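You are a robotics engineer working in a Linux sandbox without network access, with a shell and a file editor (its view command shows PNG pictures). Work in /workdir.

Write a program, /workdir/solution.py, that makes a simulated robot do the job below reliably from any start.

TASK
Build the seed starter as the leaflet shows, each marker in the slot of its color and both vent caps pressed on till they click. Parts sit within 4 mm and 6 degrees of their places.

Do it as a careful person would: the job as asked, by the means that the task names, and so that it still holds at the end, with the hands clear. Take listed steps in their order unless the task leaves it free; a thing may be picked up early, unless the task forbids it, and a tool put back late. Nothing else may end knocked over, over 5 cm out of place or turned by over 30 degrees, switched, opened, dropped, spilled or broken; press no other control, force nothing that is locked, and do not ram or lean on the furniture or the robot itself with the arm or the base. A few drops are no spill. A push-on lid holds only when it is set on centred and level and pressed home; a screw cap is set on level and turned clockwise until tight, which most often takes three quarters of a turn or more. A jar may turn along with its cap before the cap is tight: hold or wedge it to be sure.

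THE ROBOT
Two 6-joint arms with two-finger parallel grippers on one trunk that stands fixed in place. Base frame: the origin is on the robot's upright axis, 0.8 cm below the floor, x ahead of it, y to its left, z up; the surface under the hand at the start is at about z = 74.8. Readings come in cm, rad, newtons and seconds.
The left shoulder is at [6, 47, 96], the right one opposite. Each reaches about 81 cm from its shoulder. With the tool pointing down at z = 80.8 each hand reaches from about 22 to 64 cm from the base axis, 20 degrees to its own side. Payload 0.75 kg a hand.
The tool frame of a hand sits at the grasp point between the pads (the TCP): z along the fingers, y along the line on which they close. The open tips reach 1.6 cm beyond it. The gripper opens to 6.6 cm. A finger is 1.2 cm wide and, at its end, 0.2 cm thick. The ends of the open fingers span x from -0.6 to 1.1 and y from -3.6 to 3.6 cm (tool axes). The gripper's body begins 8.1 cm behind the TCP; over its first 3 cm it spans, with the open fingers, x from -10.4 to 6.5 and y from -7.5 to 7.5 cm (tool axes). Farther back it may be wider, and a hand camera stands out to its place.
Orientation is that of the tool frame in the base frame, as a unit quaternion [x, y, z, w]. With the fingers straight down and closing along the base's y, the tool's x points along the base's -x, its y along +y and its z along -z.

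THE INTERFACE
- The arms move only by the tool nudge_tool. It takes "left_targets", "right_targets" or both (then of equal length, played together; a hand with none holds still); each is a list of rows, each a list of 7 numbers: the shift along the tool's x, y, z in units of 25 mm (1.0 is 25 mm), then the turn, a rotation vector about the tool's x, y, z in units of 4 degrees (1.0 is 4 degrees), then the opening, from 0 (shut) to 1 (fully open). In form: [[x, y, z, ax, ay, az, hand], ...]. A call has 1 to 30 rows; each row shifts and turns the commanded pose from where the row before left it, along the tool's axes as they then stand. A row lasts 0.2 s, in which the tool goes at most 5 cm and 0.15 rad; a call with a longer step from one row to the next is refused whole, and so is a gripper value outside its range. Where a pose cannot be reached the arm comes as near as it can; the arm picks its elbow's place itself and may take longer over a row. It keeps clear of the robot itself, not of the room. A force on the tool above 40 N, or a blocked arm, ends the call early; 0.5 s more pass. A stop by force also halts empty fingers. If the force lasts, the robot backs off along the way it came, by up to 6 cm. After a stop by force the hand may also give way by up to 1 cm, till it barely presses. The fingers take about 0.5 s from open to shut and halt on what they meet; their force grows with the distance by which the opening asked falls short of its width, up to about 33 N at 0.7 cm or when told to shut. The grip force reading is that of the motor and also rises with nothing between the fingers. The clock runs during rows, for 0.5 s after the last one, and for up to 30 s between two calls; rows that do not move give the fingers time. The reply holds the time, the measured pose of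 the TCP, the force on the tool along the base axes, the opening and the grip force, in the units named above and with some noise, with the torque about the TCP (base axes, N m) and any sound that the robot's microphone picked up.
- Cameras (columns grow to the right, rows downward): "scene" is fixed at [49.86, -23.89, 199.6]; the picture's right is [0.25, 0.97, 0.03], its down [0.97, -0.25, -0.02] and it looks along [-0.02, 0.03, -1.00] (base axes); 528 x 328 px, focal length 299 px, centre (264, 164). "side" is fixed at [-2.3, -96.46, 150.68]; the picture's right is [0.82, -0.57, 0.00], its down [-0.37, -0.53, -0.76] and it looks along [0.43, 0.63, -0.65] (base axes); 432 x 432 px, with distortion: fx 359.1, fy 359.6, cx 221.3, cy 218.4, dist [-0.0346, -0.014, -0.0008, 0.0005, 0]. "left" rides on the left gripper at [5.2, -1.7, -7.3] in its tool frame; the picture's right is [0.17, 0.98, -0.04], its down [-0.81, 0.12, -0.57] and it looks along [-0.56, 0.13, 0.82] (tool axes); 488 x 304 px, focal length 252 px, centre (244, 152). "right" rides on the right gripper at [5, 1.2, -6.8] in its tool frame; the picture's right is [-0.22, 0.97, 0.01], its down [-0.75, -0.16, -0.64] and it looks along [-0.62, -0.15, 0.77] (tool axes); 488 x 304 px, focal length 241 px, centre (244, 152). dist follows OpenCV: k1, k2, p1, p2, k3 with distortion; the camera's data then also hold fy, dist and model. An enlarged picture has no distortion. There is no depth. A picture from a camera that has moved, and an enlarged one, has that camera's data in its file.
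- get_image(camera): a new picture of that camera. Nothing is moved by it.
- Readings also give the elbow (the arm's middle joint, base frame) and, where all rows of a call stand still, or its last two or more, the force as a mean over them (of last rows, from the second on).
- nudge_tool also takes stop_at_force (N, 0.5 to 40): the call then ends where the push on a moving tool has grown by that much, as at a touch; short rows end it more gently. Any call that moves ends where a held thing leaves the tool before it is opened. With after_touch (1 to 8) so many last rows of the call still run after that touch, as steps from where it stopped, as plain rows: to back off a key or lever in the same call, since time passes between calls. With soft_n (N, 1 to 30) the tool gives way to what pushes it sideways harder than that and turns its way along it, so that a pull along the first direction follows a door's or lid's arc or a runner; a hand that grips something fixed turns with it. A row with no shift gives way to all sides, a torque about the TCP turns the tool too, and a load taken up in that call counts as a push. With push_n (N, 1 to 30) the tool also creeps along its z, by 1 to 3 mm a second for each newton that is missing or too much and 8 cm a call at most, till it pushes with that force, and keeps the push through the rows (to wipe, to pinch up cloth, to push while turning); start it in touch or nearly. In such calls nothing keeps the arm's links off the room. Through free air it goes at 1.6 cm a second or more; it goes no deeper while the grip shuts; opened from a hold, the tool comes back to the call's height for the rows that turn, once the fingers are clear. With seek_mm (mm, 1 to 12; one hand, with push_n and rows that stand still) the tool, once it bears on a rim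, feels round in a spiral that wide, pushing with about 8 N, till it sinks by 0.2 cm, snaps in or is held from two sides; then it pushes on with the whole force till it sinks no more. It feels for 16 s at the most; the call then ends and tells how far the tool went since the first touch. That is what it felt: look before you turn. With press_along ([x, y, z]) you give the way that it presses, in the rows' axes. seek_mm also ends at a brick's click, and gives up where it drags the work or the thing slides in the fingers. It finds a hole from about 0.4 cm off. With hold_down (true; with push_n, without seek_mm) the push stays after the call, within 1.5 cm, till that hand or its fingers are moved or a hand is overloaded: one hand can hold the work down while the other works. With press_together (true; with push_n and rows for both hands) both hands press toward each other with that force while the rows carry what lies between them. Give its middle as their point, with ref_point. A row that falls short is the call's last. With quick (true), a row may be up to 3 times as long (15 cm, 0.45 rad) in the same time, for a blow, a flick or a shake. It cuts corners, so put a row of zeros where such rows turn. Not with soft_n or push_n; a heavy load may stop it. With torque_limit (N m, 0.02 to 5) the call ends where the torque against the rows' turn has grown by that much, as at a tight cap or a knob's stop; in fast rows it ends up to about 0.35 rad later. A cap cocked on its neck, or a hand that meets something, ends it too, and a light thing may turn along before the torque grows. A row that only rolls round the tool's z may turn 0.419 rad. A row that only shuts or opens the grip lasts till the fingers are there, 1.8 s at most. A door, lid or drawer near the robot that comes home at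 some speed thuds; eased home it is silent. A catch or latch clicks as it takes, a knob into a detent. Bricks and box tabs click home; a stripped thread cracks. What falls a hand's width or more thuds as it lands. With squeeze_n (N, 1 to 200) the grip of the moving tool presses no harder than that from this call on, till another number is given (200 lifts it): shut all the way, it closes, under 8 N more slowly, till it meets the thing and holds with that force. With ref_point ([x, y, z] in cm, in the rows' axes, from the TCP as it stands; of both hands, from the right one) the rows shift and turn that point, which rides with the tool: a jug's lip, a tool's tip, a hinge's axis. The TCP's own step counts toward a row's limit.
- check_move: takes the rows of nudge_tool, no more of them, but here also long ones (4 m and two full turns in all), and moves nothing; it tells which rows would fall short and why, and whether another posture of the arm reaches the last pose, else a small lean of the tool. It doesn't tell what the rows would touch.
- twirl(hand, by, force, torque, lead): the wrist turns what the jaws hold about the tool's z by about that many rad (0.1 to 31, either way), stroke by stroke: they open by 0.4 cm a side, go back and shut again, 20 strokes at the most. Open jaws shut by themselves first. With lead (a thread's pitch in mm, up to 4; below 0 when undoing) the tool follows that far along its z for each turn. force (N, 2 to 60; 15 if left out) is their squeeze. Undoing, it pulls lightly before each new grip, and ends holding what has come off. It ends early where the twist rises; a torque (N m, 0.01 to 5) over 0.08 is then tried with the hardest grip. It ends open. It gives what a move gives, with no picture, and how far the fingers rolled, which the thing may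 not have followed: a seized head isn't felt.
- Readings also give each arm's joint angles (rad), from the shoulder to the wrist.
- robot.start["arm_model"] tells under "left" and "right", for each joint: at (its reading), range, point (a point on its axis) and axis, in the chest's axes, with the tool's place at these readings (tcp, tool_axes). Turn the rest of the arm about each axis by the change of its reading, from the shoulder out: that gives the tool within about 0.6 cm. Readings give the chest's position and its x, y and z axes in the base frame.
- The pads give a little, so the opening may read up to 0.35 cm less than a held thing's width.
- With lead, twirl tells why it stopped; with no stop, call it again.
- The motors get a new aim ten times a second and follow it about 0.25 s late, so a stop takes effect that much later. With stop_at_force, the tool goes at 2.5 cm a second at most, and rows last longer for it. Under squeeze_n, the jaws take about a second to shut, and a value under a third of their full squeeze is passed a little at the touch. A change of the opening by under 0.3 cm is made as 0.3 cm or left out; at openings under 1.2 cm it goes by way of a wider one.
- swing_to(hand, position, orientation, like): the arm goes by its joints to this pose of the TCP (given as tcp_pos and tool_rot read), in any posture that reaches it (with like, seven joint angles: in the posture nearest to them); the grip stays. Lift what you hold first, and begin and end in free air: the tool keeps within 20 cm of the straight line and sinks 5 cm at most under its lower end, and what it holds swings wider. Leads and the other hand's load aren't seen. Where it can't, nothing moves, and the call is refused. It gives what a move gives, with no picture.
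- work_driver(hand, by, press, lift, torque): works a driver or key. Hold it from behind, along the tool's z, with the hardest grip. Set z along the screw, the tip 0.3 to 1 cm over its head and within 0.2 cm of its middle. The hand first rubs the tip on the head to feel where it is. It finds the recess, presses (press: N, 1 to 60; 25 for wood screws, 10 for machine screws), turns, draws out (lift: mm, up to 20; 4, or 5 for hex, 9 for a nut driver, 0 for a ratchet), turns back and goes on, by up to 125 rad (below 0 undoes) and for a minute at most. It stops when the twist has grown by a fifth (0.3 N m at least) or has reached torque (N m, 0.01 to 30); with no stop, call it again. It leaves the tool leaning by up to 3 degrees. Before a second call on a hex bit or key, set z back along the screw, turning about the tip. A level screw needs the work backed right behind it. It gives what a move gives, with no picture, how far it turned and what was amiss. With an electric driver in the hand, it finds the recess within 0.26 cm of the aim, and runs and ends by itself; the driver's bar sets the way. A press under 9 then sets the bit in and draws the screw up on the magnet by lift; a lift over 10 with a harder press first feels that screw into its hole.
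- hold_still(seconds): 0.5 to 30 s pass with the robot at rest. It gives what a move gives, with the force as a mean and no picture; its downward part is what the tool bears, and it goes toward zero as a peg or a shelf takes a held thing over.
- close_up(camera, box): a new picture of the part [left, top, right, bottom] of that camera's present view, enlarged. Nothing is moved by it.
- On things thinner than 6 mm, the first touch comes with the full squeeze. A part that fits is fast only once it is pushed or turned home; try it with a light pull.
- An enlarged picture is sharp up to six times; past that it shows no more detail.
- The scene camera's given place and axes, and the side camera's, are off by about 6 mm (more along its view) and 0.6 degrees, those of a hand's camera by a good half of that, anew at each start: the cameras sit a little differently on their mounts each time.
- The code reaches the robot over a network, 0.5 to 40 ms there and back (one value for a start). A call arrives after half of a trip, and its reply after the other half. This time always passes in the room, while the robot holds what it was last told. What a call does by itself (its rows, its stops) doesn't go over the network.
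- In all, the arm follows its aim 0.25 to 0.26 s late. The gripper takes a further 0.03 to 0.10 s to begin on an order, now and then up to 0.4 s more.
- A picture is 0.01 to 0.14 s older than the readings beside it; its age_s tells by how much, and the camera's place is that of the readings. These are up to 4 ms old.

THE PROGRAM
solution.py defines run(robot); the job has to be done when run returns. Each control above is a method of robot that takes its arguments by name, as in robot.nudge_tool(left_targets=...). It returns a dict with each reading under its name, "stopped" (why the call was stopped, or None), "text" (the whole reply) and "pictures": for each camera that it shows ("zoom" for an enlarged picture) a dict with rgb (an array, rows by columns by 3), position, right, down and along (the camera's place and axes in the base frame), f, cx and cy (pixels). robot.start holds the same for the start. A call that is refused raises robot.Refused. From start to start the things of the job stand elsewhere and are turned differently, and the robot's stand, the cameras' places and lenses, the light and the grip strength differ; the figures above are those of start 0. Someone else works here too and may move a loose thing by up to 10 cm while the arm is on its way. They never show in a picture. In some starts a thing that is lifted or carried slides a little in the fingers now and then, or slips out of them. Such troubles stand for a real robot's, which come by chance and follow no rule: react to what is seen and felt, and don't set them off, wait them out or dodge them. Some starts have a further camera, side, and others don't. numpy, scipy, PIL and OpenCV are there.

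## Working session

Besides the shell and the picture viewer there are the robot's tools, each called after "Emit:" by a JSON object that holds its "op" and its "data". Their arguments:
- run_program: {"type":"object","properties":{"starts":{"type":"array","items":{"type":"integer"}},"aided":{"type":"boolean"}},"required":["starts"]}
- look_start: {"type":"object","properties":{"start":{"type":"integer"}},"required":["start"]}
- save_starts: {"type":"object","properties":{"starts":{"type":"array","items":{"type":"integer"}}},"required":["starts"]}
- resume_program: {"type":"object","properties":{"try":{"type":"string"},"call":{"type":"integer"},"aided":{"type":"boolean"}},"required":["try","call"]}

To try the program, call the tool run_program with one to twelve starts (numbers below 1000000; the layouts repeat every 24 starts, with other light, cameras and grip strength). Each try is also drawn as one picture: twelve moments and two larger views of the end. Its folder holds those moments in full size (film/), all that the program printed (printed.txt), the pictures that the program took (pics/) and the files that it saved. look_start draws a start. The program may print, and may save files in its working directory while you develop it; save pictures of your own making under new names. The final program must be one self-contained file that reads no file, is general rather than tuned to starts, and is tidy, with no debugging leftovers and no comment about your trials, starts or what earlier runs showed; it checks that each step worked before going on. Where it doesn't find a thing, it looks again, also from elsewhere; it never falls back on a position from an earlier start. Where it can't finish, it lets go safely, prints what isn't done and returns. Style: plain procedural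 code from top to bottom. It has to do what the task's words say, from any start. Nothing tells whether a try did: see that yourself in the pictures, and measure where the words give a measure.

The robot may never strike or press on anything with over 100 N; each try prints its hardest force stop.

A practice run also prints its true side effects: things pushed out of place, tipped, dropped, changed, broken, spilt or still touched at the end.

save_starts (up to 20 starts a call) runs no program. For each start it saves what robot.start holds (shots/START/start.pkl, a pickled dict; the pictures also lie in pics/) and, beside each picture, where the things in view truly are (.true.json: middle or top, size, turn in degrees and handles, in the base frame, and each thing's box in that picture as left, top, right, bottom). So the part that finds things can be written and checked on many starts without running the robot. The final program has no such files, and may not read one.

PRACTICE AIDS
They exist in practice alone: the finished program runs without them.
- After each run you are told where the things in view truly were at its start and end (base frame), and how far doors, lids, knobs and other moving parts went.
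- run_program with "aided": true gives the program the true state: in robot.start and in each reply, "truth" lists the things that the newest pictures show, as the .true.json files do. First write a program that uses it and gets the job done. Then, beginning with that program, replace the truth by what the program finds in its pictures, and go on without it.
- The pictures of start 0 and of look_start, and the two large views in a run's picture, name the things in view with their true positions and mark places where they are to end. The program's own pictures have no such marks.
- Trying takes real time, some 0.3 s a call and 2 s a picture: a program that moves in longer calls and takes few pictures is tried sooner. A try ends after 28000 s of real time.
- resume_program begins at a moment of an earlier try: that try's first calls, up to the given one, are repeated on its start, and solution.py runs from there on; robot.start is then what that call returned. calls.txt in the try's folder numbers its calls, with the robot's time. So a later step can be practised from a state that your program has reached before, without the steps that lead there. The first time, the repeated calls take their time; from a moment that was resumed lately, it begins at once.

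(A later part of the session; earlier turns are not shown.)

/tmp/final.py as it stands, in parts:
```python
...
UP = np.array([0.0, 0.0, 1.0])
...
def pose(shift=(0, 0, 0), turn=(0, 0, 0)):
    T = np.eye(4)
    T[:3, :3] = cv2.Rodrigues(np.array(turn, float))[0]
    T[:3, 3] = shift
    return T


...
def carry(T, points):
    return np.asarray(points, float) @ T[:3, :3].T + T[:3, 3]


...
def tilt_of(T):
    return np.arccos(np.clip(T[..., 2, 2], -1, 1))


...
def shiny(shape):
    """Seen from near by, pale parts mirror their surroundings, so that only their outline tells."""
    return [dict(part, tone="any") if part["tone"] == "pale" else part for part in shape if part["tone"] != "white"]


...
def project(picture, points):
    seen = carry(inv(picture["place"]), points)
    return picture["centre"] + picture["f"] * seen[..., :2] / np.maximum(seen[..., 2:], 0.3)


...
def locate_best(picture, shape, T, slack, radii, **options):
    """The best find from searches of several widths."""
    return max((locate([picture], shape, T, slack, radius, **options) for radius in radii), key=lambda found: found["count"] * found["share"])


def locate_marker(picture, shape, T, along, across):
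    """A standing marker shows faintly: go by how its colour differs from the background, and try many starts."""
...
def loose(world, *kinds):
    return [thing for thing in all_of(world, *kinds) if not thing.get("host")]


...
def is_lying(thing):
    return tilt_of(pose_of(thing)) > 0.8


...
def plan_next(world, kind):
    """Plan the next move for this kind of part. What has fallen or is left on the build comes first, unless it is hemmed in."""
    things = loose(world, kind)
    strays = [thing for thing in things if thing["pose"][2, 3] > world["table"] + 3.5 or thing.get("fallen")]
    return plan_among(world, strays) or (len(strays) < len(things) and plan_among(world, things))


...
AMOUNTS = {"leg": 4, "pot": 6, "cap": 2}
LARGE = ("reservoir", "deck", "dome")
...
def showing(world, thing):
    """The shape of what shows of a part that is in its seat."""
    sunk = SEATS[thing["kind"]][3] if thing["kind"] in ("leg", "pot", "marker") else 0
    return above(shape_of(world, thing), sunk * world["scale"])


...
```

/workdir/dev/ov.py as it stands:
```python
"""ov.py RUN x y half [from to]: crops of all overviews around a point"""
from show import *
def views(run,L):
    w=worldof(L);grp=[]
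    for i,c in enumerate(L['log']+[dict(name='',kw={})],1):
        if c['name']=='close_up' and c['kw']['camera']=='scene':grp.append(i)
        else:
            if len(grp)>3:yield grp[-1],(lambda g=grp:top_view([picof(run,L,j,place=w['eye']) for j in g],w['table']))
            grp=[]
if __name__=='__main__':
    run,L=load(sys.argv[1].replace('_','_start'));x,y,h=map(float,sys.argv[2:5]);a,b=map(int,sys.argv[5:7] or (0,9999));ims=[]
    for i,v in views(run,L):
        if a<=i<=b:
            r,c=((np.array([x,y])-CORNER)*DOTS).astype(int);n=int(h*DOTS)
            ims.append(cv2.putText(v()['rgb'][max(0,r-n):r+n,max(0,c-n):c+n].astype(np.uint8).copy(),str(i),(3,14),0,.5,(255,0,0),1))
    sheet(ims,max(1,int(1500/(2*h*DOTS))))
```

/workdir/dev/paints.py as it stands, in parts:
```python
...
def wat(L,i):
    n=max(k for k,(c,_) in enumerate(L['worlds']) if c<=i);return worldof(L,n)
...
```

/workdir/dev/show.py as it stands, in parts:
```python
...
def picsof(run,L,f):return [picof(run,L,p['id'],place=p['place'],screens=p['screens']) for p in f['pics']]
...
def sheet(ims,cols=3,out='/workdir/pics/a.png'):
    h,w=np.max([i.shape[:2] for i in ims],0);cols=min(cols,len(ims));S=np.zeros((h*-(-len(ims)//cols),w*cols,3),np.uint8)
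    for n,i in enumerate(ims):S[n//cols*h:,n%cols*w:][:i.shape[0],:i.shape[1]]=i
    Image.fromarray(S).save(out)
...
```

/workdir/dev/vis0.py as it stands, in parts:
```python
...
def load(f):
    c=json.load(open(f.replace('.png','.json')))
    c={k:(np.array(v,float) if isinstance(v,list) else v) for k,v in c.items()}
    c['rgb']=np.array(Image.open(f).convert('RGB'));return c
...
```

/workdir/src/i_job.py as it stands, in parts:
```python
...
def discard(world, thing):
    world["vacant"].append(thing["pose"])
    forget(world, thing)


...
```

```bash
cd /workdir && cat src/g_look.py
```

```text
# ---------------------------------------------------------------- looking

AMOUNTS = {"leg": 4, "pot": 6, "cap": 2}
LARGE = ("reservoir", "deck", "dome")


def close_up(world, camera, picture, pixel, zoom):
    span = np.array(picture["rgb"].shape[1::-1]) / zoom
    corner = np.clip(pixel - span / 2, 0, span * (zoom - 1))
    reply = world["robot"].close_up(camera=camera, box=[*corner.tolist(), *(corner + span).tolist()])
    return dict(make_picture(reply["pictures"]["zoom"]), place=picture["place"])


def overview(world):
    """A sharp picture of the whole table from above, with both arms out of the way."""
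    for arm in world["arms"]:
        park(world, arm)
    scene = world["scene"]
    zoom = DOTS * (scene["place"][2, 3] - world["table"]) / scene["f"]
    stride = 0.98 * np.array(scene["rgb"].shape[1::-1]) / zoom
    ground = np.insert(CORNER + np.mgrid[2:EXTENT[0] - 6:2, 2:EXTENT[1] - 2:2].reshape(2, -1).T, 2, world["table"], axis=1)
    pixels = project(scene, ground)
    pixels = pixels[within(scene, pixels, 0)]
    cells = np.unique((pixels - pixels.min(0)) // stride, axis=0)
    view = top_view([close_up(world, "scene", scene, pixels.min(0) + (cell + 0.5) * stride, zoom) for cell in cells], world["table"])
    world["wood"] = view["wood"]
    return view


def built_on(world, host):
    """Everything that is built into a part, directly or not."""
    return [thing for child in world["things"] if child.get("host") is host for thing in [child] + built_on(world, child)]


def showing(world, thing):
    """The shape of what shows of a part that is in its seat."""
    sunk = SEATS[thing["kind"]][3] if thing["kind"] in ("leg", "pot", "marker") else 0
    return above(shape_of(world, thing), sunk * world["scale"])


def pot_rims(world, host):
    """The tops of the pots that are in a part, which sit true enough to go by."""
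    return [part for pot in all_of(world, "pot") if pot.get("host") is host for part in moved(shape_of(world, pot)[1:], pot["seat"])]


def with_pots(world, host):
    return shape_of(world, host) + pot_rims(world, host)


def hide_built(world, picture, host):
    for thing in built_on(world, host):
        if thing["kind"] != "pot":
            hide(picture, showing(world, thing), pose_of(thing))


def forget(world, thing):
    world["things"] = [other for other in world["things"] if other is not thing]


def keep_above_table(world, thing):
    thing["pose"] = raised(thing["pose"], max(0, world["table"] - lumps_of(world, thing)[0][:, 2].min()))


def uncovered(world, view, things=None):
    mask = np.zeros(view["rgb"].shape[:2], np.uint8)
    for thing in world["things"] if things is None else things:
        mask |= covered(view, [np.vstack(LUMPS[thing["kind"]]) * world["scale"]], pose_of(thing))
    return cv2.dilate(mask, np.ones((5, 5))) == 0


def recheck(world, view, thing, radius=0.8):
    """Look from above for a thing near where it is believed to be."""
    T = pose_of(thing)
    upright = thing["kind"] not in LARGE and tilt_of(T) < 0.5
    view = dict(view, screens=list(view["screens"]))
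    if radius < 2:
        hide_built(world, view, thing)
    found = locate_best(view, with_pots(world, thing), T, (radius, radius, 0.002, 0.002, 0.002, 0.002 if upright else radius / 8), (0, radius),
                        turns=(0.0,) if upright else np.arange(-2 * round(radius), 2 * round(radius) + 1) * 0.03, pivot=pose(T[:3, 3]))
    if found["share"] > 0.45:
        put(thing, found["pose"])
    return found["share"] > 0.45


def find_stack(world, view):
    """Look for what has been built so far by its topmost large part. Tells whether it is seen."""
    stack = [thing for thing in all_of(world, *LARGE) if thing.get("host") or built_on(world, thing)]
    top = max(stack, key=lambda thing: LARGE.index(thing["kind"]), default=None)
    return not top or recheck(world, view, top) or bool(view["screens"]) or recheck(world, view, top, 3) or recheck(world, view, top, 12)


def review(world, view):
    """Bring the places of the known things up to date and forget those that do not show. Gives those that may only be hidden."""
    for thing in loose(world, *LARGE):
        found = thing.get("fallen") and find_fallen(world, view, thing)
        if found:
            thing["pose"] = found["pose"]
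            keep_above_table(world, thing)
            hide(view, shape_of(world, thing), thing["pose"])
        elif thing.get("fallen") or not (built_on(world, thing) or recheck(world, view, thing)):
            forget(world, thing)
    world["stack seen"] = find_stack(world, view)
    view["screens"] = []
    gone = [thing for thing in loose(world, *AMOUNTS) if thing.get("fallen") or not recheck(world, view, thing)]
    for thing in gone:
        forget(world, thing)
    shown = np.uint8(uncovered(world, view))
    return [dict(thing, score=0.7) for thing in gone
            if not thing.get("fallen") and cv2.mean(shown, covered(view, lumps_of(world, thing), np.eye(4)))[0] < 0.75]


def find_strays(world, view, free, kinds, image, radius):
    """Look for small things where they may have fallen: on top of others and in the open seats."""
    finds, free = [], free & uncovered(world, view, all_of(world, "pot", "cap"))
    for perch in all_of(world, *LARGE) if "pot" not in kinds else ():
        if not any(thing["kind"] in LARGE for thing in built_on(world, perch)):
            lump = lumps_of(world, perch)[0]
            finds += find_small(world, view, (covered(view, [lump], np.eye(4)) > 0) & (free | (perch["kind"] == "dome")), image, kinds, radius, lump[:, 2].max())
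    if "pot" in kinds:
        finds = find_by_paint(world, view, free, {"kind": "pot"})
    for kind in kinds:
        for host, number in itertools.product(all_of(world, SEATS[kind][0]), open_seats(world, kind)):
            T = pose_of(host) @ seat_poses(world, kind)[number]
            if locate([view], showing(world, {"kind": kind})[kind == "pot":], T, (0.15, 0.15, 0.05, 0.002, 0.002, 0.002))["share"] > 0.65:
                finds.append({"kind": kind, "pose": T, "score": 0.8 if kind == "pot" else 0.7, "fallen": True})
    return finds


def middle_of(world, thing):
    return pose_of(thing) @ pose(LUMPS[thing["kind"]][0][:, 2].max() * 0.6 * world["scale"] * UP)


def survey_small(world, view, free, hidden, kinds, image, radius):
    """Look for missing things of these kinds. They may be hidden where they were; a place where a hand has looked in vain counts for less."""
    finds = [thing for thing in hidden if thing["kind"] in kinds]
    lacking = [kind for kind in kinds if len(loose(world, kind)) < len(open_seats(world, kind))]
    astray = [kind for kind in lacking if kind in world["dropped"] or (kind == "pot" and world["paints"])]
    finds += find_small(world, view, free & uncovered(world, view), image, lacking, radius) if lacking else []
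    finds += find_strays(world, view, free, astray, image, radius) if astray else []
    for found in sorted(finds, key=lambda found: -found["score"] * 0.6 ** sum(size((found["pose"] - T)[:3, 3]) < 1.5 for T in world["vacant"])):
        known = [project(view, middle_of(world, thing)[:3, 3]) for thing in all_of(world, found["kind"]) + [found]]
        if len(known) <= AMOUNTS[found["kind"]] and all(size(pixel - known[-1]) > 1.2 * radius * DOTS for pixel in known[:-1]):
            world["things"].append(found)


def markers_of(world, colour):
    return [marker for marker in all_of(world, "marker") if marker["colour"] == colour]


def survey_markers(world, view, free):
    """Note what looks like a lying marker. If one of those that should still be in the rack is missing, find the rack anew."""
    for colour in COLOURS if world["paints"] else ():
        finds = find_by_paint(world, view, free & uncovered(world, view, loose(world, "pot")), {"kind": "marker", "colour": colour})
        if finds:
            for marker in filter(is_lying, markers_of(world, colour)):
                forget(world, marker)
            world["things"].append(max(finds, key=lambda found: found["score"]))
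    colours, racks = world["racked"], all_of(world, "rack")
    if not all(markers_of(world, colour) for colour in colours):
        others = [thing for thing in world["things"] if thing["kind"] != "rack" and thing.get("colour") not in colours]
        yaws = [yaw_of(racks[0]["pose"])] if racks and len(colours) < 3 else np.arange(0, np.pi, 0.025)
        found = find_rack(world, view, free & uncovered(world, view, others), colours, yaws)
        if found:
            world["things"] = others + [{"kind": "rack", "pose": found[0]}] + [
                {"kind": "marker", "colour": colour, "pose": found[0] @ sized(world, flat((holder - 2.5) * RACK_PITCH, 0, RACK_FLOOR))}
                for colour, holder in found[1].items()]


def find_missing(world, view, hidden=()):
    """Look for all things whose places are not known. Gives the corners of the leaflet, among whose drawings nothing is sought."""
    for kind in LARGE:
        if not all_of(world, kind):
            found = find_dome(world, view, uncovered(world, view)) if kind == "dome" else find_frame(world, view, {"kind": kind})
            if found:
                world["things"].append({"kind": kind, "pose": found["pose"]})
    free = view["table"].copy()
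    leaflet = find_leaflet(world, view, free & uncovered(world, view))
    if leaflet is not None:
        free &= covered(view, [leaflet], np.eye(4)) == 0
    free &= (cv2.blur(np.float32(view["plain"]), (121, 121)) > 0.2) | ~uncovered(world, view, all_of(world, *LARGE))
    survey_small(world, view, free, hidden, ["pot"], view["clay"], 2.5)
    survey_markers(world, view, free)
    survey_small(world, view, free, hidden, ["leg", "cap"], view["pale"], 1.2)
    return leaflet


def survey(world, view):
    """Look everything over from above."""
    map_room(world, find_missing(world, view, review(world, view)))


def look_around(world, kind):
    """Look from elsewhere, with the hands' cameras over one part of the table after another, until a loose part of this kind shows clearly."""
    for arm, heading, reach in itertools.product(world["arms"], (0.9, 0.2), (34, 47, 60)):
        doubtful = loose(world, kind)
        if any(thing.get("score", 1) > 0.5 for thing in doubtful):
            return
        T = flat(*arm["shoulder"][:2], world["table"] + 26, -heading * np.sign(arm["shoulder"][1])) @ hand_pose((reach, 0, 0), 0)
        arm["opening"] = FULL_OPENING
        if headroom(height_maps(world)[2], T, hand_points(world, arm)) > 3 and travel(world, arm, T):
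            view = top_view(look(world, arm), world["table"], least_score=0.5)
            view["hue"] += world["wood"] - view["wood"]
            for thing in doubtful:
                forget(world, thing)
            find_missing(world, view, doubtful)


def look_down(world, arm, point):
    """An enlarged picture by the scene camera around a point at which this arm works."""
    scene = world["scene"]
    picture = close_up(world, "scene", scene, project(scene, point), len(scene["rgb"]) * size(point - scene["place"][:3, 3]) / scene["f"] / 36)
    elbow = pose(arm["shoulder"]) @ swivel(arm["q"][0]) @ swivel(arm["q"][1], 1) @ pose(arm["links"][0] * UP)
    hide(picture, [piece(block(3.5, 3.5, [-arm["links"][0], 4]), None)], elbow)
    hide(picture, [piece(block(3.5, 3.5, [-4, arm["links"][1] + 4]), None)], elbow @ swivel(arm["q"][2], 1))
    hide(picture, [piece(HAND_BODY, None)] + finger_shape(arm["width"], 7.5), tool_at(arm))
    return picture


def mount_camera(arm):
    """Learn how the camera sits on the hand from where the fingers show in its picture."""
    data = arm["robot"].start["pictures"][arm["side"]]
    picture = make_picture(dict(data, rgb=np.maximum(data["rgb"], 0.55 * np.percentile(data["rgb"], 80))))
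    arm["bracket"] = picture["place"] = inv(forward(arm, arm["q"])) @ picture["read"]
    finds = [fit([picture], finger_shape(arm["width"]), pose(shift), (0.4, 0.4, 0.4, 0.006, 0.006, 0.006), (12, 6, 3, 2), np.eye(4))
             for shift in itertools.product((-0.5, 0, 0.5), repeat=3)]
    arm["mount"] = inv(max(finds, key=lambda found: found["count"] * found["share"])["pose"]) @ arm["bracket"]
    arm["view"] = dict(picture, place=arm["mount"])


def look(world, arm, detail=None):
    """A picture by a hand's camera and, around a point of interest, an enlarged one."""
    pictures = [make_picture(world["robot"].get_image(camera=arm["side"])["pictures"][arm["side"]])]
    arm["q"] = inverse(arm, pictures[0]["read"] @ inv(arm["bracket"]))
    pictures[0]["place"] = tool_at(arm) @ arm["mount"]
    if detail is not None:
        pictures.append(close_up(world, arm["side"], pictures[0], project(pictures[0], detail), 2.5))
    for picture in pictures:
        hide(picture, finger_shape(jaw_width(arm), 7.5), tool_at(arm))
    return pictures
```

```bash
cd /workdir && python3 dev/show.py 096_140 100 p142; cat dev/show.py | head -60; cat dev/paints.py
```

```text
"""show.py RUN fit... : draws the fits (prior green, result magenta, screens cyan); 'p12' is a plain picture"""
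from dims import *
def load(run):
    run=glob.glob(f'/workdir/runs/{run}')[0];return run,pickle.load(open(run+'/log.pkl','rb'))
def picof(run,L,i,**k):
    while not L['log'][i-1].get('r',{}).get('pictures'):i+=1
    d=dict(list(L['log'][i-1]['r']['pictures'].values())[0])
    ids=[j+1 for j,c in enumerate(L['log']) if c.get('r',{}).get('pictures')]
    fs=sorted((f for f in glob.glob(run+'/pics/*.png') if not os.path.basename(f).startswith('000')),key=lambda f:int(os.path.basename(f).split('_')[0]))
    d['rgb']=np.array(Image.open(fs[ids.index(i)-len(ids)]).convert('RGB'));return dict(make_picture(d),**k)
def picsof(run,L,f):return [picof(run,L,p['id'],place=p['place'],screens=p['screens']) for p in f['pics']]
def paintfit(p,shape,T0,T1,k=1):
    im=cv2.resize(p['rgb'].astype(np.uint8),None,fx=k,fy=k,interpolation=cv2.INTER_CUBIC)
    for s in p['screens']:cv2.polylines(im,[np.int32(((s[1]+.5)*k).clip(-3000,3000))],True,(0,255,255),1)
    for T,c,sp in((T0,(255,255,0),9),(T1,(255,0,255),3)):
        for q in trace(p,shape,T,sp/k)[1]:
            u,v=((q+.5)*k-.5).round().astype(int);im[v:v+1+(sp>5),u:u+1+(sp>5)]=c
    return im
def sheet(ims,cols=3,out='/workdir/pics/a.png'):
    h,w=np.max([i.shape[:2] for i in ims],0);cols=min(cols,len(ims));S=np.zeros((h*-(-len(ims)//cols),w*cols,3),np.uint8)
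    for n,i in enumerate(ims):S[n//cols*h:,n%cols*w:][:i.shape[0],:i.shape[1]]=i
    Image.fromarray(S).save(out)
def worldof(L,n=-1):
    w=pickle.loads(L['worlds'][n][1]);w['scene']=dict(make_picture(L['start']['pictures']['scene']),place=w['eye']);w['reserved']=np.zeros(MAP_CELLS,np.uint8);return w
if __name__=='__main__':
    ims=[]
    for a in sys.argv[1:]:
        if '_' in a:run,L=load(a.replace('_','_start'));continue
        if a[0]=='p':new=[picof(run,L,int(a[1:]))['rgb'].astype(np.uint8)]
        else:
            f=L['fits'][int(a.rstrip('zw'))];ps=picsof(run,L,f);ps=ps[-1:] if a[-1]=='z' else ps[:1] if a[-1]=='w' else ps
            new=[paintfit(p,f['shape'],f['T'],f['r']['pose']) for p in ps]
        for im in new:ims.append(cv2.putText(im,a,(3,14),0,.5,(255,0,0),1))
    sheet(ims)
from ov import *
np.set_printoptions(precision=2,suppress=True,linewidth=170)
def wat(L,i):
    n=max(k for k,(c,_) in enumerate(L['worlds']) if c<=i);return worldof(L,n)
if __name__=='__main__':
  for r in sys.argv[1:]:
    run,L=load(r.replace('_','_start'));i,v=list(views(run,L))[1];v=v();w=wat(L,i+12)
    med=lambda m:np.median(v['hue'][m>0],axis=0);s=w['scale'];d=all_of(w,'deck')[0]
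    o={c:med(covered(v,[block(2,.4,[.5],x,y)*s],pose_of(d))&~covered(v,[block(1.1,.6,[.5,1.7],x,y)*s],pose_of(d))) for c,(x,y) in zip(COLOURS,SLOTS)}
    P=all_of(w,'pot');o['soil']=med(sum(covered(v,[lathe((1.9,5.65))*s],pose_of(p)) for p in P))
    o['clay']=med(sum(covered(v,[lathe((1.7,0),(2.4,6.2))*s],pose_of(p))&~covered(v,[lathe((2.4,6.2))*s],pose_of(p)) for p in P))
    o['wood']=med(v['plain'])
    print(r,*[k[:2]+str(x).replace('0.','.').replace('  ',' ') for k,x in o.items()])
```

View /workdir/pics/a.png

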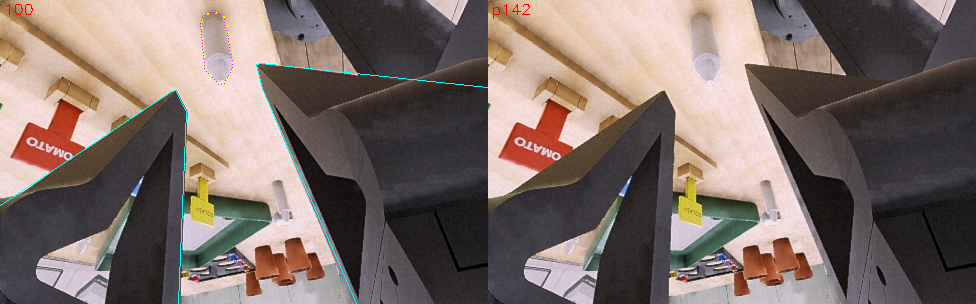

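```bash
cd /workdir && cat src/c_vision.py; grep -n -A4 'def shiny' src/*.py
```

```text
# ---------------------------------------------------------------- fitting shapes to pictures

SHARP_EDGE = 0.06


def make_picture(data):
    u, _, vt = np.linalg.svd(np.column_stack([data["right"], data["down"], data["along"]]))
    place = pose(data["position"])
    place[:3, :3] = u @ vt
    rgb = np.asarray(data["rgb"], np.float32)
    hue = colour_space(cv2.GaussianBlur(rgb, (0, 0), 0.7))
    return {"rgb": rgb, "hue": hue, "tones": {"any": hue}, "screens": [],
            "f": data["f"], "centre": np.array([data["cx"], data["cy"]]) - 0.5, "read": place, "place": place}


def colour_space(rgb):
    """Red against green, yellow against blue, and a little lightness, all in logarithms."""
    return np.log(np.asarray(rgb, np.float32) + 12) @ np.float32([[1, 0.4, 0.15], [-1, 0.4, 0.15], [0, -0.8, 0.15]])


def likeness(picture, tone):
    if tone not in picture["tones"]:
        colour, weight = TONES[tone]
        gloom = (tone == "pale") * (2.0 - picture["hue"][..., 2]).clip(0)
        picture["tones"][tone] = -size((picture["hue"] - colour_space(colour)) * np.float32([1, 1, weight])) - gloom
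    return picture["tones"][tone]


def project(picture, points):
    seen = carry(inv(picture["place"]), points)
    return picture["centre"] + picture["f"] * seen[..., :2] / np.maximum(seen[..., 2:], 0.3)


def ray_hit(picture, pixels, height):
    rays = np.insert((np.asarray(pixels, float) - picture["centre"]) / picture["f"], 2, 1, axis=-1) @ picture["place"][:3, :3].T
    return picture["place"][:3, 3] + rays * (height - picture["place"][2, 3]) / rays[..., 2:]


def sample(image, pixels):
    pixels = pixels.astype(np.float32)
    return cv2.remap(image, pixels[..., 0], pixels[..., 1], cv2.INTER_LINEAR, borderMode=cv2.BORDER_REPLICATE)


def within(picture, pixels, margin=3):
    return ((pixels > margin) & (pixels < np.array(picture["rgb"].shape[1::-1]) - 1 - margin)).all(-1)


def silhouette(picture, T, corners):
    """Outline of a convex piece: its corners in order, their pixels, and the outward normals of its sides."""
    corners = corners[carry(inv(picture["place"]) @ T, corners)[:, 2] > 0.8]
    if len(corners) < 3:
        return None
    pixels = project(picture, carry(T, corners))
    order = cv2.convexHull(pixels.astype(np.float32), returnPoints=False)[:, 0]
    sides = np.roll(pixels[order], -1, 0) - pixels[order]
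    return corners[order], pixels[order], unit(sides[:, ::-1] * [1, -1])


def outside(outline, pixels):
    return (pixels @ outline[2].T - (outline[1] * outline[2]).sum(1)).max(-1)


def hide(picture, shape, T):
    """Note that this shape stands in front of whatever else is sought in the picture."""
    picture["screens"] += filter(None, (silhouette(picture, T, part["corners"]) for part in shape))


def trace(picture, shape, T, spacing=5.0):
    """Points along the visible edges of a shape: place in the shape, pixel, outward normal, index of the piece."""
    eye = carry(inv(T), picture["place"][:3, 3])
    outlines = [silhouette(picture, T, part["corners"]) if part["facing"] is None or (eye - part["corners"][0]) @ part["facing"] > 0 else None
                for part in shape]
    found = [(np.zeros((0, 3)), np.zeros((0, 2)), np.zeros((0, 2)), np.zeros(0, int))]
    for index, (part, outline) in enumerate(zip(shape, outlines)):
        if outline is None or part["tone"] is None:
            continue
        corners, pixels, normals = outline
        run = np.r_[0, np.cumsum(np.linalg.norm(np.roll(pixels, -1, 0) - pixels, axis=1))]
        count = int(np.clip(run[-1] / spacing, 10, 400))
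        at = np.interp((np.arange(count) + 0.5) / count * run[-1], run, np.arange(len(run)))
        side = np.minimum(at.astype(int), len(corners) - 1)
        points = corners[side] + (np.roll(corners, -1, 0) - corners)[side] * (at - side)[:, None]
        pixels = project(picture, carry(T, points))
        keep = within(picture, pixels)
        if not keep.any():
            continue
        for other, cover in zip(shape, outlines):
            if other is not part and cover is not None and other["rank"] >= max(part["rank"], 1) and not other["through"]:
                keep &= outside(cover, pixels) > 0.7
        if part["through"] and outlines[index + part["through"]] is not None:
            keep &= outside(outlines[index + part["through"]], pixels) < 0.2
        for screen in picture["screens"]:
            keep &= outside(screen, pixels) > picture["f"] / 100
        found.append((points[keep], pixels[keep], normals[side][keep], np.full(keep.sum(), index)))
    return [np.concatenate(column) for column in zip(*found)]


def find_edges(picture, shape, pixels, normals, pieces, reach):
    """How far out along each normal the piece's tone ends, and how sharply."""
    steps = np.arange(-reach - 2.5, reach + 2.6, 0.5)
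    lines = pixels[:, None] + steps[:, None] * normals[:, None]
    tones = np.array([part["tone"] for part in shape])[pieces]
    fall = np.zeros((len(lines), len(steps) - 10), np.float32)
    for tone in set(tones):
        profile = sample(likeness(picture, tone), lines[tones == tone])
        drop = profile[:, 2:-8] - profile[:, 8:-2]
        fall[tones == tone] = size(drop) if tone == "any" else drop
    best = np.argmax(np.sqrt(np.maximum(fall, 0)) * np.exp(-0.4 * (steps[5:-5] / reach) ** 2), axis=1)
    rows, near = np.arange(len(best)), best[:, None] + np.arange(11)
    colours = sample(picture["rgb"], lines[rows[:, None], near])
    change = (np.diff(colours, axis=1) * unit(colours[:, 8] - colours[:, 2])[:, None]).sum(-1).clip(1e-3) ** 2
    return (change * (steps[near[:, :-1]] + 0.25)).sum(1) / change.sum(1), fall[rows, best]


def fit(pictures, shape, T, slack, reaches=(6, 3, 2), guess=None):
    """Pull a shape's edges onto the pictures. slack: how far it may be from guess, along and about its own axes."""
    guess = T if guess is None else guess
    prior = np.diag(np.array(slack, float) ** -2)
    result = {"pose": T, "share": 0.0, "count": 0, "weight": np.zeros((6, 6)), "contrast": 0.0}
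    for reach in reaches:
        slopes, gaps, widths, falls = [], [], [], []
        for picture in pictures:
            points, pixels, normals, pieces = trace(picture, shape, T)
            if len(points):
                view = inv(picture["place"]) @ T
                seen = carry(view, points)
                zoom = picture["f"] / seen[:, 2]
                gap, fall = find_edges(picture, shape, pixels, normals, pieces, round(reach * max(1, np.median(zoom) / 35)))
                push = np.c_[normals, -(normals * seen[:, :2]).sum(1) / seen[:, 2]] * zoom[:, None] @ view[:3, :3]
                slopes.append(np.c_[push, np.cross(points, push)])
                gaps.append(gap), widths.append(0.4 + 0.012 * zoom), falls.append(fall)
        if sum(map(len, gaps)) < 8:
            return dict(result, share=0.0, count=0, contrast=0.0)
        slopes, gaps, widths, falls = map(np.concatenate, (slopes, gaps, widths, falls))
        sharp = np.clip(falls / SHARP_EDGE - 0.5, 0, 1)
        step = np.zeros(6)
        for loose in (reach, reach / 2, reach / 3, reach / 4):
            miss = (gaps - slopes @ step) / widths
            trust = sharp / (1 + (miss / max(1.0, loose)) ** 2) ** 1.5 / widths ** 2
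            trust *= min(0.5, 40 / (sharp.sum() + 1))
            weight = slopes.T @ (slopes * trust[:, None])
            step = np.linalg.solve(weight + prior, slopes.T @ (trust * gaps) + prior @ twist(inv(T) @ guess))
        T = T @ pose(step[:3], step[3:])
        matched = (abs(miss) < 2) & (falls > SHARP_EDGE)
        result = {"pose": T, "share": matched.mean(), "count": matched.sum(), "weight": weight, "contrast": np.sqrt(falls[matched]).sum() / max(len(falls), 20)}
    return result


def search(picture, shape, T, radius, turns=(0.0,), axis=2):
    """Coarse search: slide the shape by up to radius across one of its axes and try some turns about that axis."""
    view = inv(picture["place"]) @ T
    points = trace(picture, shape, T, 12)[0]
    middle = points.mean(0) if len(points) else shape[0]["corners"].mean(0)
    zoom = picture["f"] / np.linalg.norm(carry(view, middle))
    count = int(np.clip(radius * zoom / 1.5, 2, 14))
    blur = max(1, round(0.6 * radius * zoom / count))
    grid = np.mgrid[-count:count + 1, -count:count + 1].reshape(2, -1).T / count
    grid = grid[(grid ** 2).sum(1) < 1.1]
    shifts = np.insert(grid * radius, axis, 0, axis=1) @ T[:3, :3].T
    slopes = {}
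    for tone in {part["tone"] for part in shape} - {None}:
        if (tone, blur) not in picture["tones"]:
            soft = np.atleast_3d(cv2.GaussianBlur(likeness(picture, tone), (0, 0), blur))
            slope = np.stack(np.gradient(soft, axis=(1, 0)), -1) * np.float32(-2.5 * blur)
            picture["tones"][tone, blur] = np.take_along_axis(slope, size(slope).argmax(-1)[..., None, None], 2)[:, :, 0] if tone == "any" else slope[:, :, 0]
        slopes[tone] = picture["tones"][tone, blur]
    best, best_score = T, 0.0
    for turn in turns:
        turned = T @ swivel(turn, axis)
        points, _, normals, pieces = trace(picture, shape, turned, 12)
        if len(points) < 6:
            continue
        pixels = project(picture, carry(turned, points)[:, None] + shifts)
        tones = np.array([part["tone"] for part in shape])[pieces]
        fall = np.zeros(pixels.shape[:2])
        for tone in set(tones):
            fall[tones == tone] = (sample(slopes[tone], pixels[tones == tone]) * normals[tones == tone, None]).sum(-1)
        fall[tones == "any"] = abs(fall[tones == "any"])
        score = (fall / (abs(fall) + 0.15) * within(picture, pixels)).mean(0) * (1 - 0.15 * (grid ** 2).sum(1))
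        if score.max() > best_score:
            best, best_score = pose(shifts[score.argmax()]) @ turned, score.max()
    return best


def locate(pictures, shape, T, slack, radius=0.0, turns=(0.0,), axis=2, pivot=None):
    """Find a shape near the pose T. Search and slack go by the axes of the pivot, which is T if left out."""
    pivot = T if pivot is None else pivot
    local = inv(pivot) @ T
    shape = moved(shape, local)
    start = search(pictures[0], shape, pivot, radius, turns, axis) if radius else pivot
    found = fit(pictures, shape, start, slack, guess=pivot)
    return dict(found, pose=found["pose"] @ local)


def merit(found):
    return found["count"] * (2 - 1 / max(found["share"], 0.1))


def locate_best(picture, shape, T, slack, radii, **options):
    """The best find from searches of several widths."""
    return max((locate([picture], shape, T, slack, radius, **options) for radius in radii), key=lambda found: found["count"] * found["share"])


def locate_marker(picture, shape, T, along, across):
    """A standing marker shows faintly: go by how its colour differs from the background, and try many starts."""
    tone, rgb = shape[0]["tone"], cv2.GaussianBlur(picture["rgb"], (0, 0), 0.7)
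    change = TONES[tone][0] - np.median(rgb[:len(rgb) // 3], axis=(0, 1))
    picture = dict(picture, tones={tone: rgb @ np.float32(unit(change - change.mean()) / 100)})
    starts = [T @ flat(x, y, 0) for x in np.arange(-along, along + 0.1, 0.5) for y in np.arange(-across, across + 0.1, 0.25)]
    finds = [fit([picture], shape, start, (0.1 + along / 3, across, 0.12, 0.06, 0.04, 0.06), guess=T) for start in starts]
    return max(finds, key=lambda found: found["contrast"] * (1 - size((found["pose"] - T)[:3, 3]) / 10))


src/b_shapes.py:32:def shiny(shape):
src/b_shapes.py-33-    """Seen from near by, pale parts mirror their surroundings, so that only their outline tells."""
src/b_shapes.py-34-    return [dict(part, tone="any") if part["tone"] == "pale" else part for part in shape if part["tone"] != "white"]
src/b_shapes.py-35-
src/b_shapes.py-36-
```

```bash
cd /workdir && cat > dev/x9.py <<'E'
import sys;sys.path.insert(0,'/workdir/dev')
from paints import *
run,L=load('096_start140')
V=list(views(run,L));print([i for i,_ in V])
i,v=[x for x in V if x[0]>142][0];v=v();w=wat(L,141)
for t in loose(w,'leg','cap'):print(t['kind'],t['pose'][:2,3],t.get('score'))
w=wat(L,154)
for t in loose(w,'leg'):print(t['kind'],t['pose'][:2,3],t.get('score'),tilt_of(t['pose']))
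ims=[cv2.resize(cv2.getRectSubPix(v['rgb'],(160,160),project(v,np.array([x,y,w['table']])).tolist()).astype(np.uint8),None,fx=2,fy=2) for x,y in((31,-31),(91,-62))]
sheet(ims+[cv2.resize(v['rgb'].astype(np.uint8),(624,320),interpolation=cv2.INTER_AREA)[:,:320]])
E
python3 dev/x9.py
```

```text
[18, 77, 116, 153, 283]
leg [ 30.97 -31.08] 0.8797872584060863
leg [ 52.59 -15.03] 0.8461117316168154
cap [ 52.35 -32.35] 0.7156211875666133
cap [31.06  1.69] 0.6042129402043048
leg [30.3  -9.74] 0.8939706386178105
leg [ 52.59 -15.03] 0.8461117316168154 0.00022314493163127223
leg [30.3  -9.74] 0.8939706386178105 0.0001430965128733925
leg [ 91.28 -61.65] 0.5523286088079733 4.812008338434169e-05
```

View /workdir/pics/a.png

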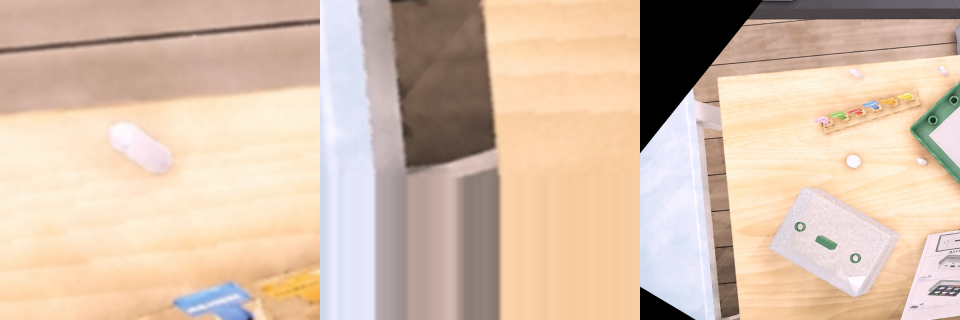

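```bash
cd /workdir && cat > dev/x9.py <<'E'
import sys;sys.path.insert(0,'/workdir/dev')
from show import *
R=[]
for r in sorted(glob.glob('/workdir/runs/09[36]_*')+glob.glob('/workdir/runs/071_*')):
    run,L=load(os.path.basename(r))
    for n,f in enumerate(L['fits']):
        if f['who']=='spot' and len(f['a'])==2 and np.ndim(f['a'][1]) and f['a'][1][1]>1 and f['shape'][0]['tone']=='pale' and np.ptp(np.vstack([p['corners'] for p in f['shape']]))<8:
            p=picsof(run,L,f)[0];row=[f['r']['share']]
            row.append(locate_best(p,shiny(f['shape']),f['T'],*f['a'],**f['k'])['share'])
            S=pose(5*p['place'][:3,0]*[1,1,0]*(-1)**n);k=dict(f['k'],pivot=S@f['k']['pivot'])
            row+=[locate_best(p,s,S@f['T'],*f['a'],**k)['share'] for s in(f['shape'],shiny(f['shape']))]
            R.append(row)
R=np.array(R);np.set_printoptions(precision=2,suppress=True,linewidth=150);print(len(R));print(R[np.argsort(R[:,0])[:10],:2].T);print(np.percentile(R,[0,5,50,80,95,100],axis=0).T)
E
time python3 dev/x9.py; V=1 python3 dev/cyc.py 096_135 | grep '^ 1153' | sed 's/UP\]/\n/g' | head -8 | cut -c1-200
```

```text
136
[[0.02 0.39 0.52 0.53 0.53 0.56 0.56 0.56 0.56 0.56]
 [0.   0.79 0.61 0.85 0.94 0.94 0.97 0.89 0.97 0.84]]
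[[0.02 0.56 0.76 1.   1.   1.  ]
 [0.   0.78 0.97 1.   1.   1.  ]
 [0.   0.   0.05 0.18 0.3  1.  ]
 [0.   0.   0.13 0.29 0.45 1.  ]]
 1153 dome w4.03 [-2 0 1 3 0 128] [-2 -2 0 3 -1 103] [-2 -13 0 0 0 98] 
 [0 3 3 3 -6 125] [-1 0 3 3 -6 111] [-2 -2 4 3 -6 93] 
 [-7 2 -5 -4 10 120] [-8 -9 -5 -5 9 99] 
 [5 11 2 14 -3 125] [6 14 1 15 -3 121] [3 9 1 13 -1 107] 
 [-5 -5 -4 -2 1 111] [-9 -2 10 -1 1 105] 
 [7 6 -2 8 -10 129] [8 5 -3 8 -10 119] [5 -1 -4 7 -9 94] 
 [2 -7 1 -1 2 128] [4 -3 1 0 2 125] [5 -1 1 1 2 107] [4 -3 1 0 3 88] [5 2 1 1 2 80] [6 5 1 2 1 77] [10 15 2 4 0 61] [10 15 3 6 0 58] [11 15 3 7 -2 57] [12 17 3 7 -3 56] [12 20 3 9 -3 55] 
 [-3 6 2 9 -7 123] [-7 -2 1 5 -7 96] [-2 -7 0 4 -7 85] [-3 -6 0 4 -6 83] 
real	0m13.536s
user	0m12.464s
sys	0m0.448s
```

```bash
cd /workdir && ./ed <<'E'
ed('i', ('    if kind == "marker" and not is_lying(thing):\n        found = locate_marker', 'def discard'), '''    for model, least in [(shape, 0.45), (shiny(shape), 0.65)] if radius > 1 else [(shiny(shape), 0.45)]:
        if kind == "marker" and not is_lying(thing):
            found = locate_marker(picture, showing(world, thing), T, *((1.5, 1.5) if radius > 1 else (0, 0.75)))
        else:
            found = locate_best(picture, model, T, slack, (radius / 3, radius), turns=np.linspace(-0.04, 0.04, 5) * radius if kind in LARGE else (0.0,),
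                                pivot=pose(carry(T, (kind in ("pot", "marker")) * 4 * UP)))
        if found["share"] > least:
            thing["pose"] = found["pose"]
            return True
    return False


''',
'    expected = np.inf\n', '    expected = before = np.inf\n',
'(0.5 if gap < 1.1 else 2.5 if gap < 4.2 else 1.5)', '(0.45 if gap < 0.76 else 1.75)',
'        expected = min(expected, gap) - depth\n', '''        sinks_freely = 0.7 < gap < min(4.2, before - 0.06)
        expected, before = (gap if sinks_freely else min(expected, gap)) - depth, gap
''',
'''        plan = plan or plan_next(world, kind)
''', '''        plan = plan or plan_next(world, kind)
        if not plan and kind in AMOUNTS:
            for thing in loose(world, kind):
                discard(world, thing)
''',
'''    """Build in parts of a kind until all are in or something goes wrong."""''', '''    """Build in parts of a kind until all are in or something goes wrong. Small ones that no hand can take may be false finds."""''')
E
./mk; for s in 136 137 138 139; do grep -v 'fit#' runs/096_start$s/trace.txt | grep -B3 -A2 -E 'FAILED|NOT HOMED' | cut -c1-130 | sed "s/^/$s: /"; done | head -40
```

```text
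138: 754 SURVEY 22
138: 754 PICK cap left [42. 16.] lean 0.62 w 2.89 to 0
138: 760  picked width 2.75
138: 779    NOT HOMED 11 [-0.11 -0.09 0.47]
138: 792    pecks 5
138: 794    down [0.09 -0.3 0.13] [2. -8. 8.]
139: 167   TEXT right hand out of reach, approached as far as the arm can: row 1 (row 1: the arm would meet the robot's body; short by 
139: 169   TEXT right hand out of reach, approached as far as the arm can: row 2 (row 2: the arm would meet the robot's body; short by 
139: 171   TEXT right hand out of reach, approached as far as the arm can: row 1 (row 1: the arm would meet the robot's body; short by 
139: 176  PICK FAILED width 1.88
139: 188 SURVEY 22
139: 188 PICK leg right [22. -53.] lean 0.38 w 1.40 to 3
139: --
139: 360    confirm 0.88 [-0.08 0.89 1.15] 0.01
139: 362    confirm 0.85 [-0.09 0.9 1.1] 0.01
139: 364    confirm 0.90 [-0.06 0.86 1.17] 0.01
139: 364  place FAILED
139: 376 SURVEY 22 deck(44,-15) deck z5.4 t0.01
139: 378 PICK deck right [44. -15.] lean 0.13 w 0.80 to 0
```

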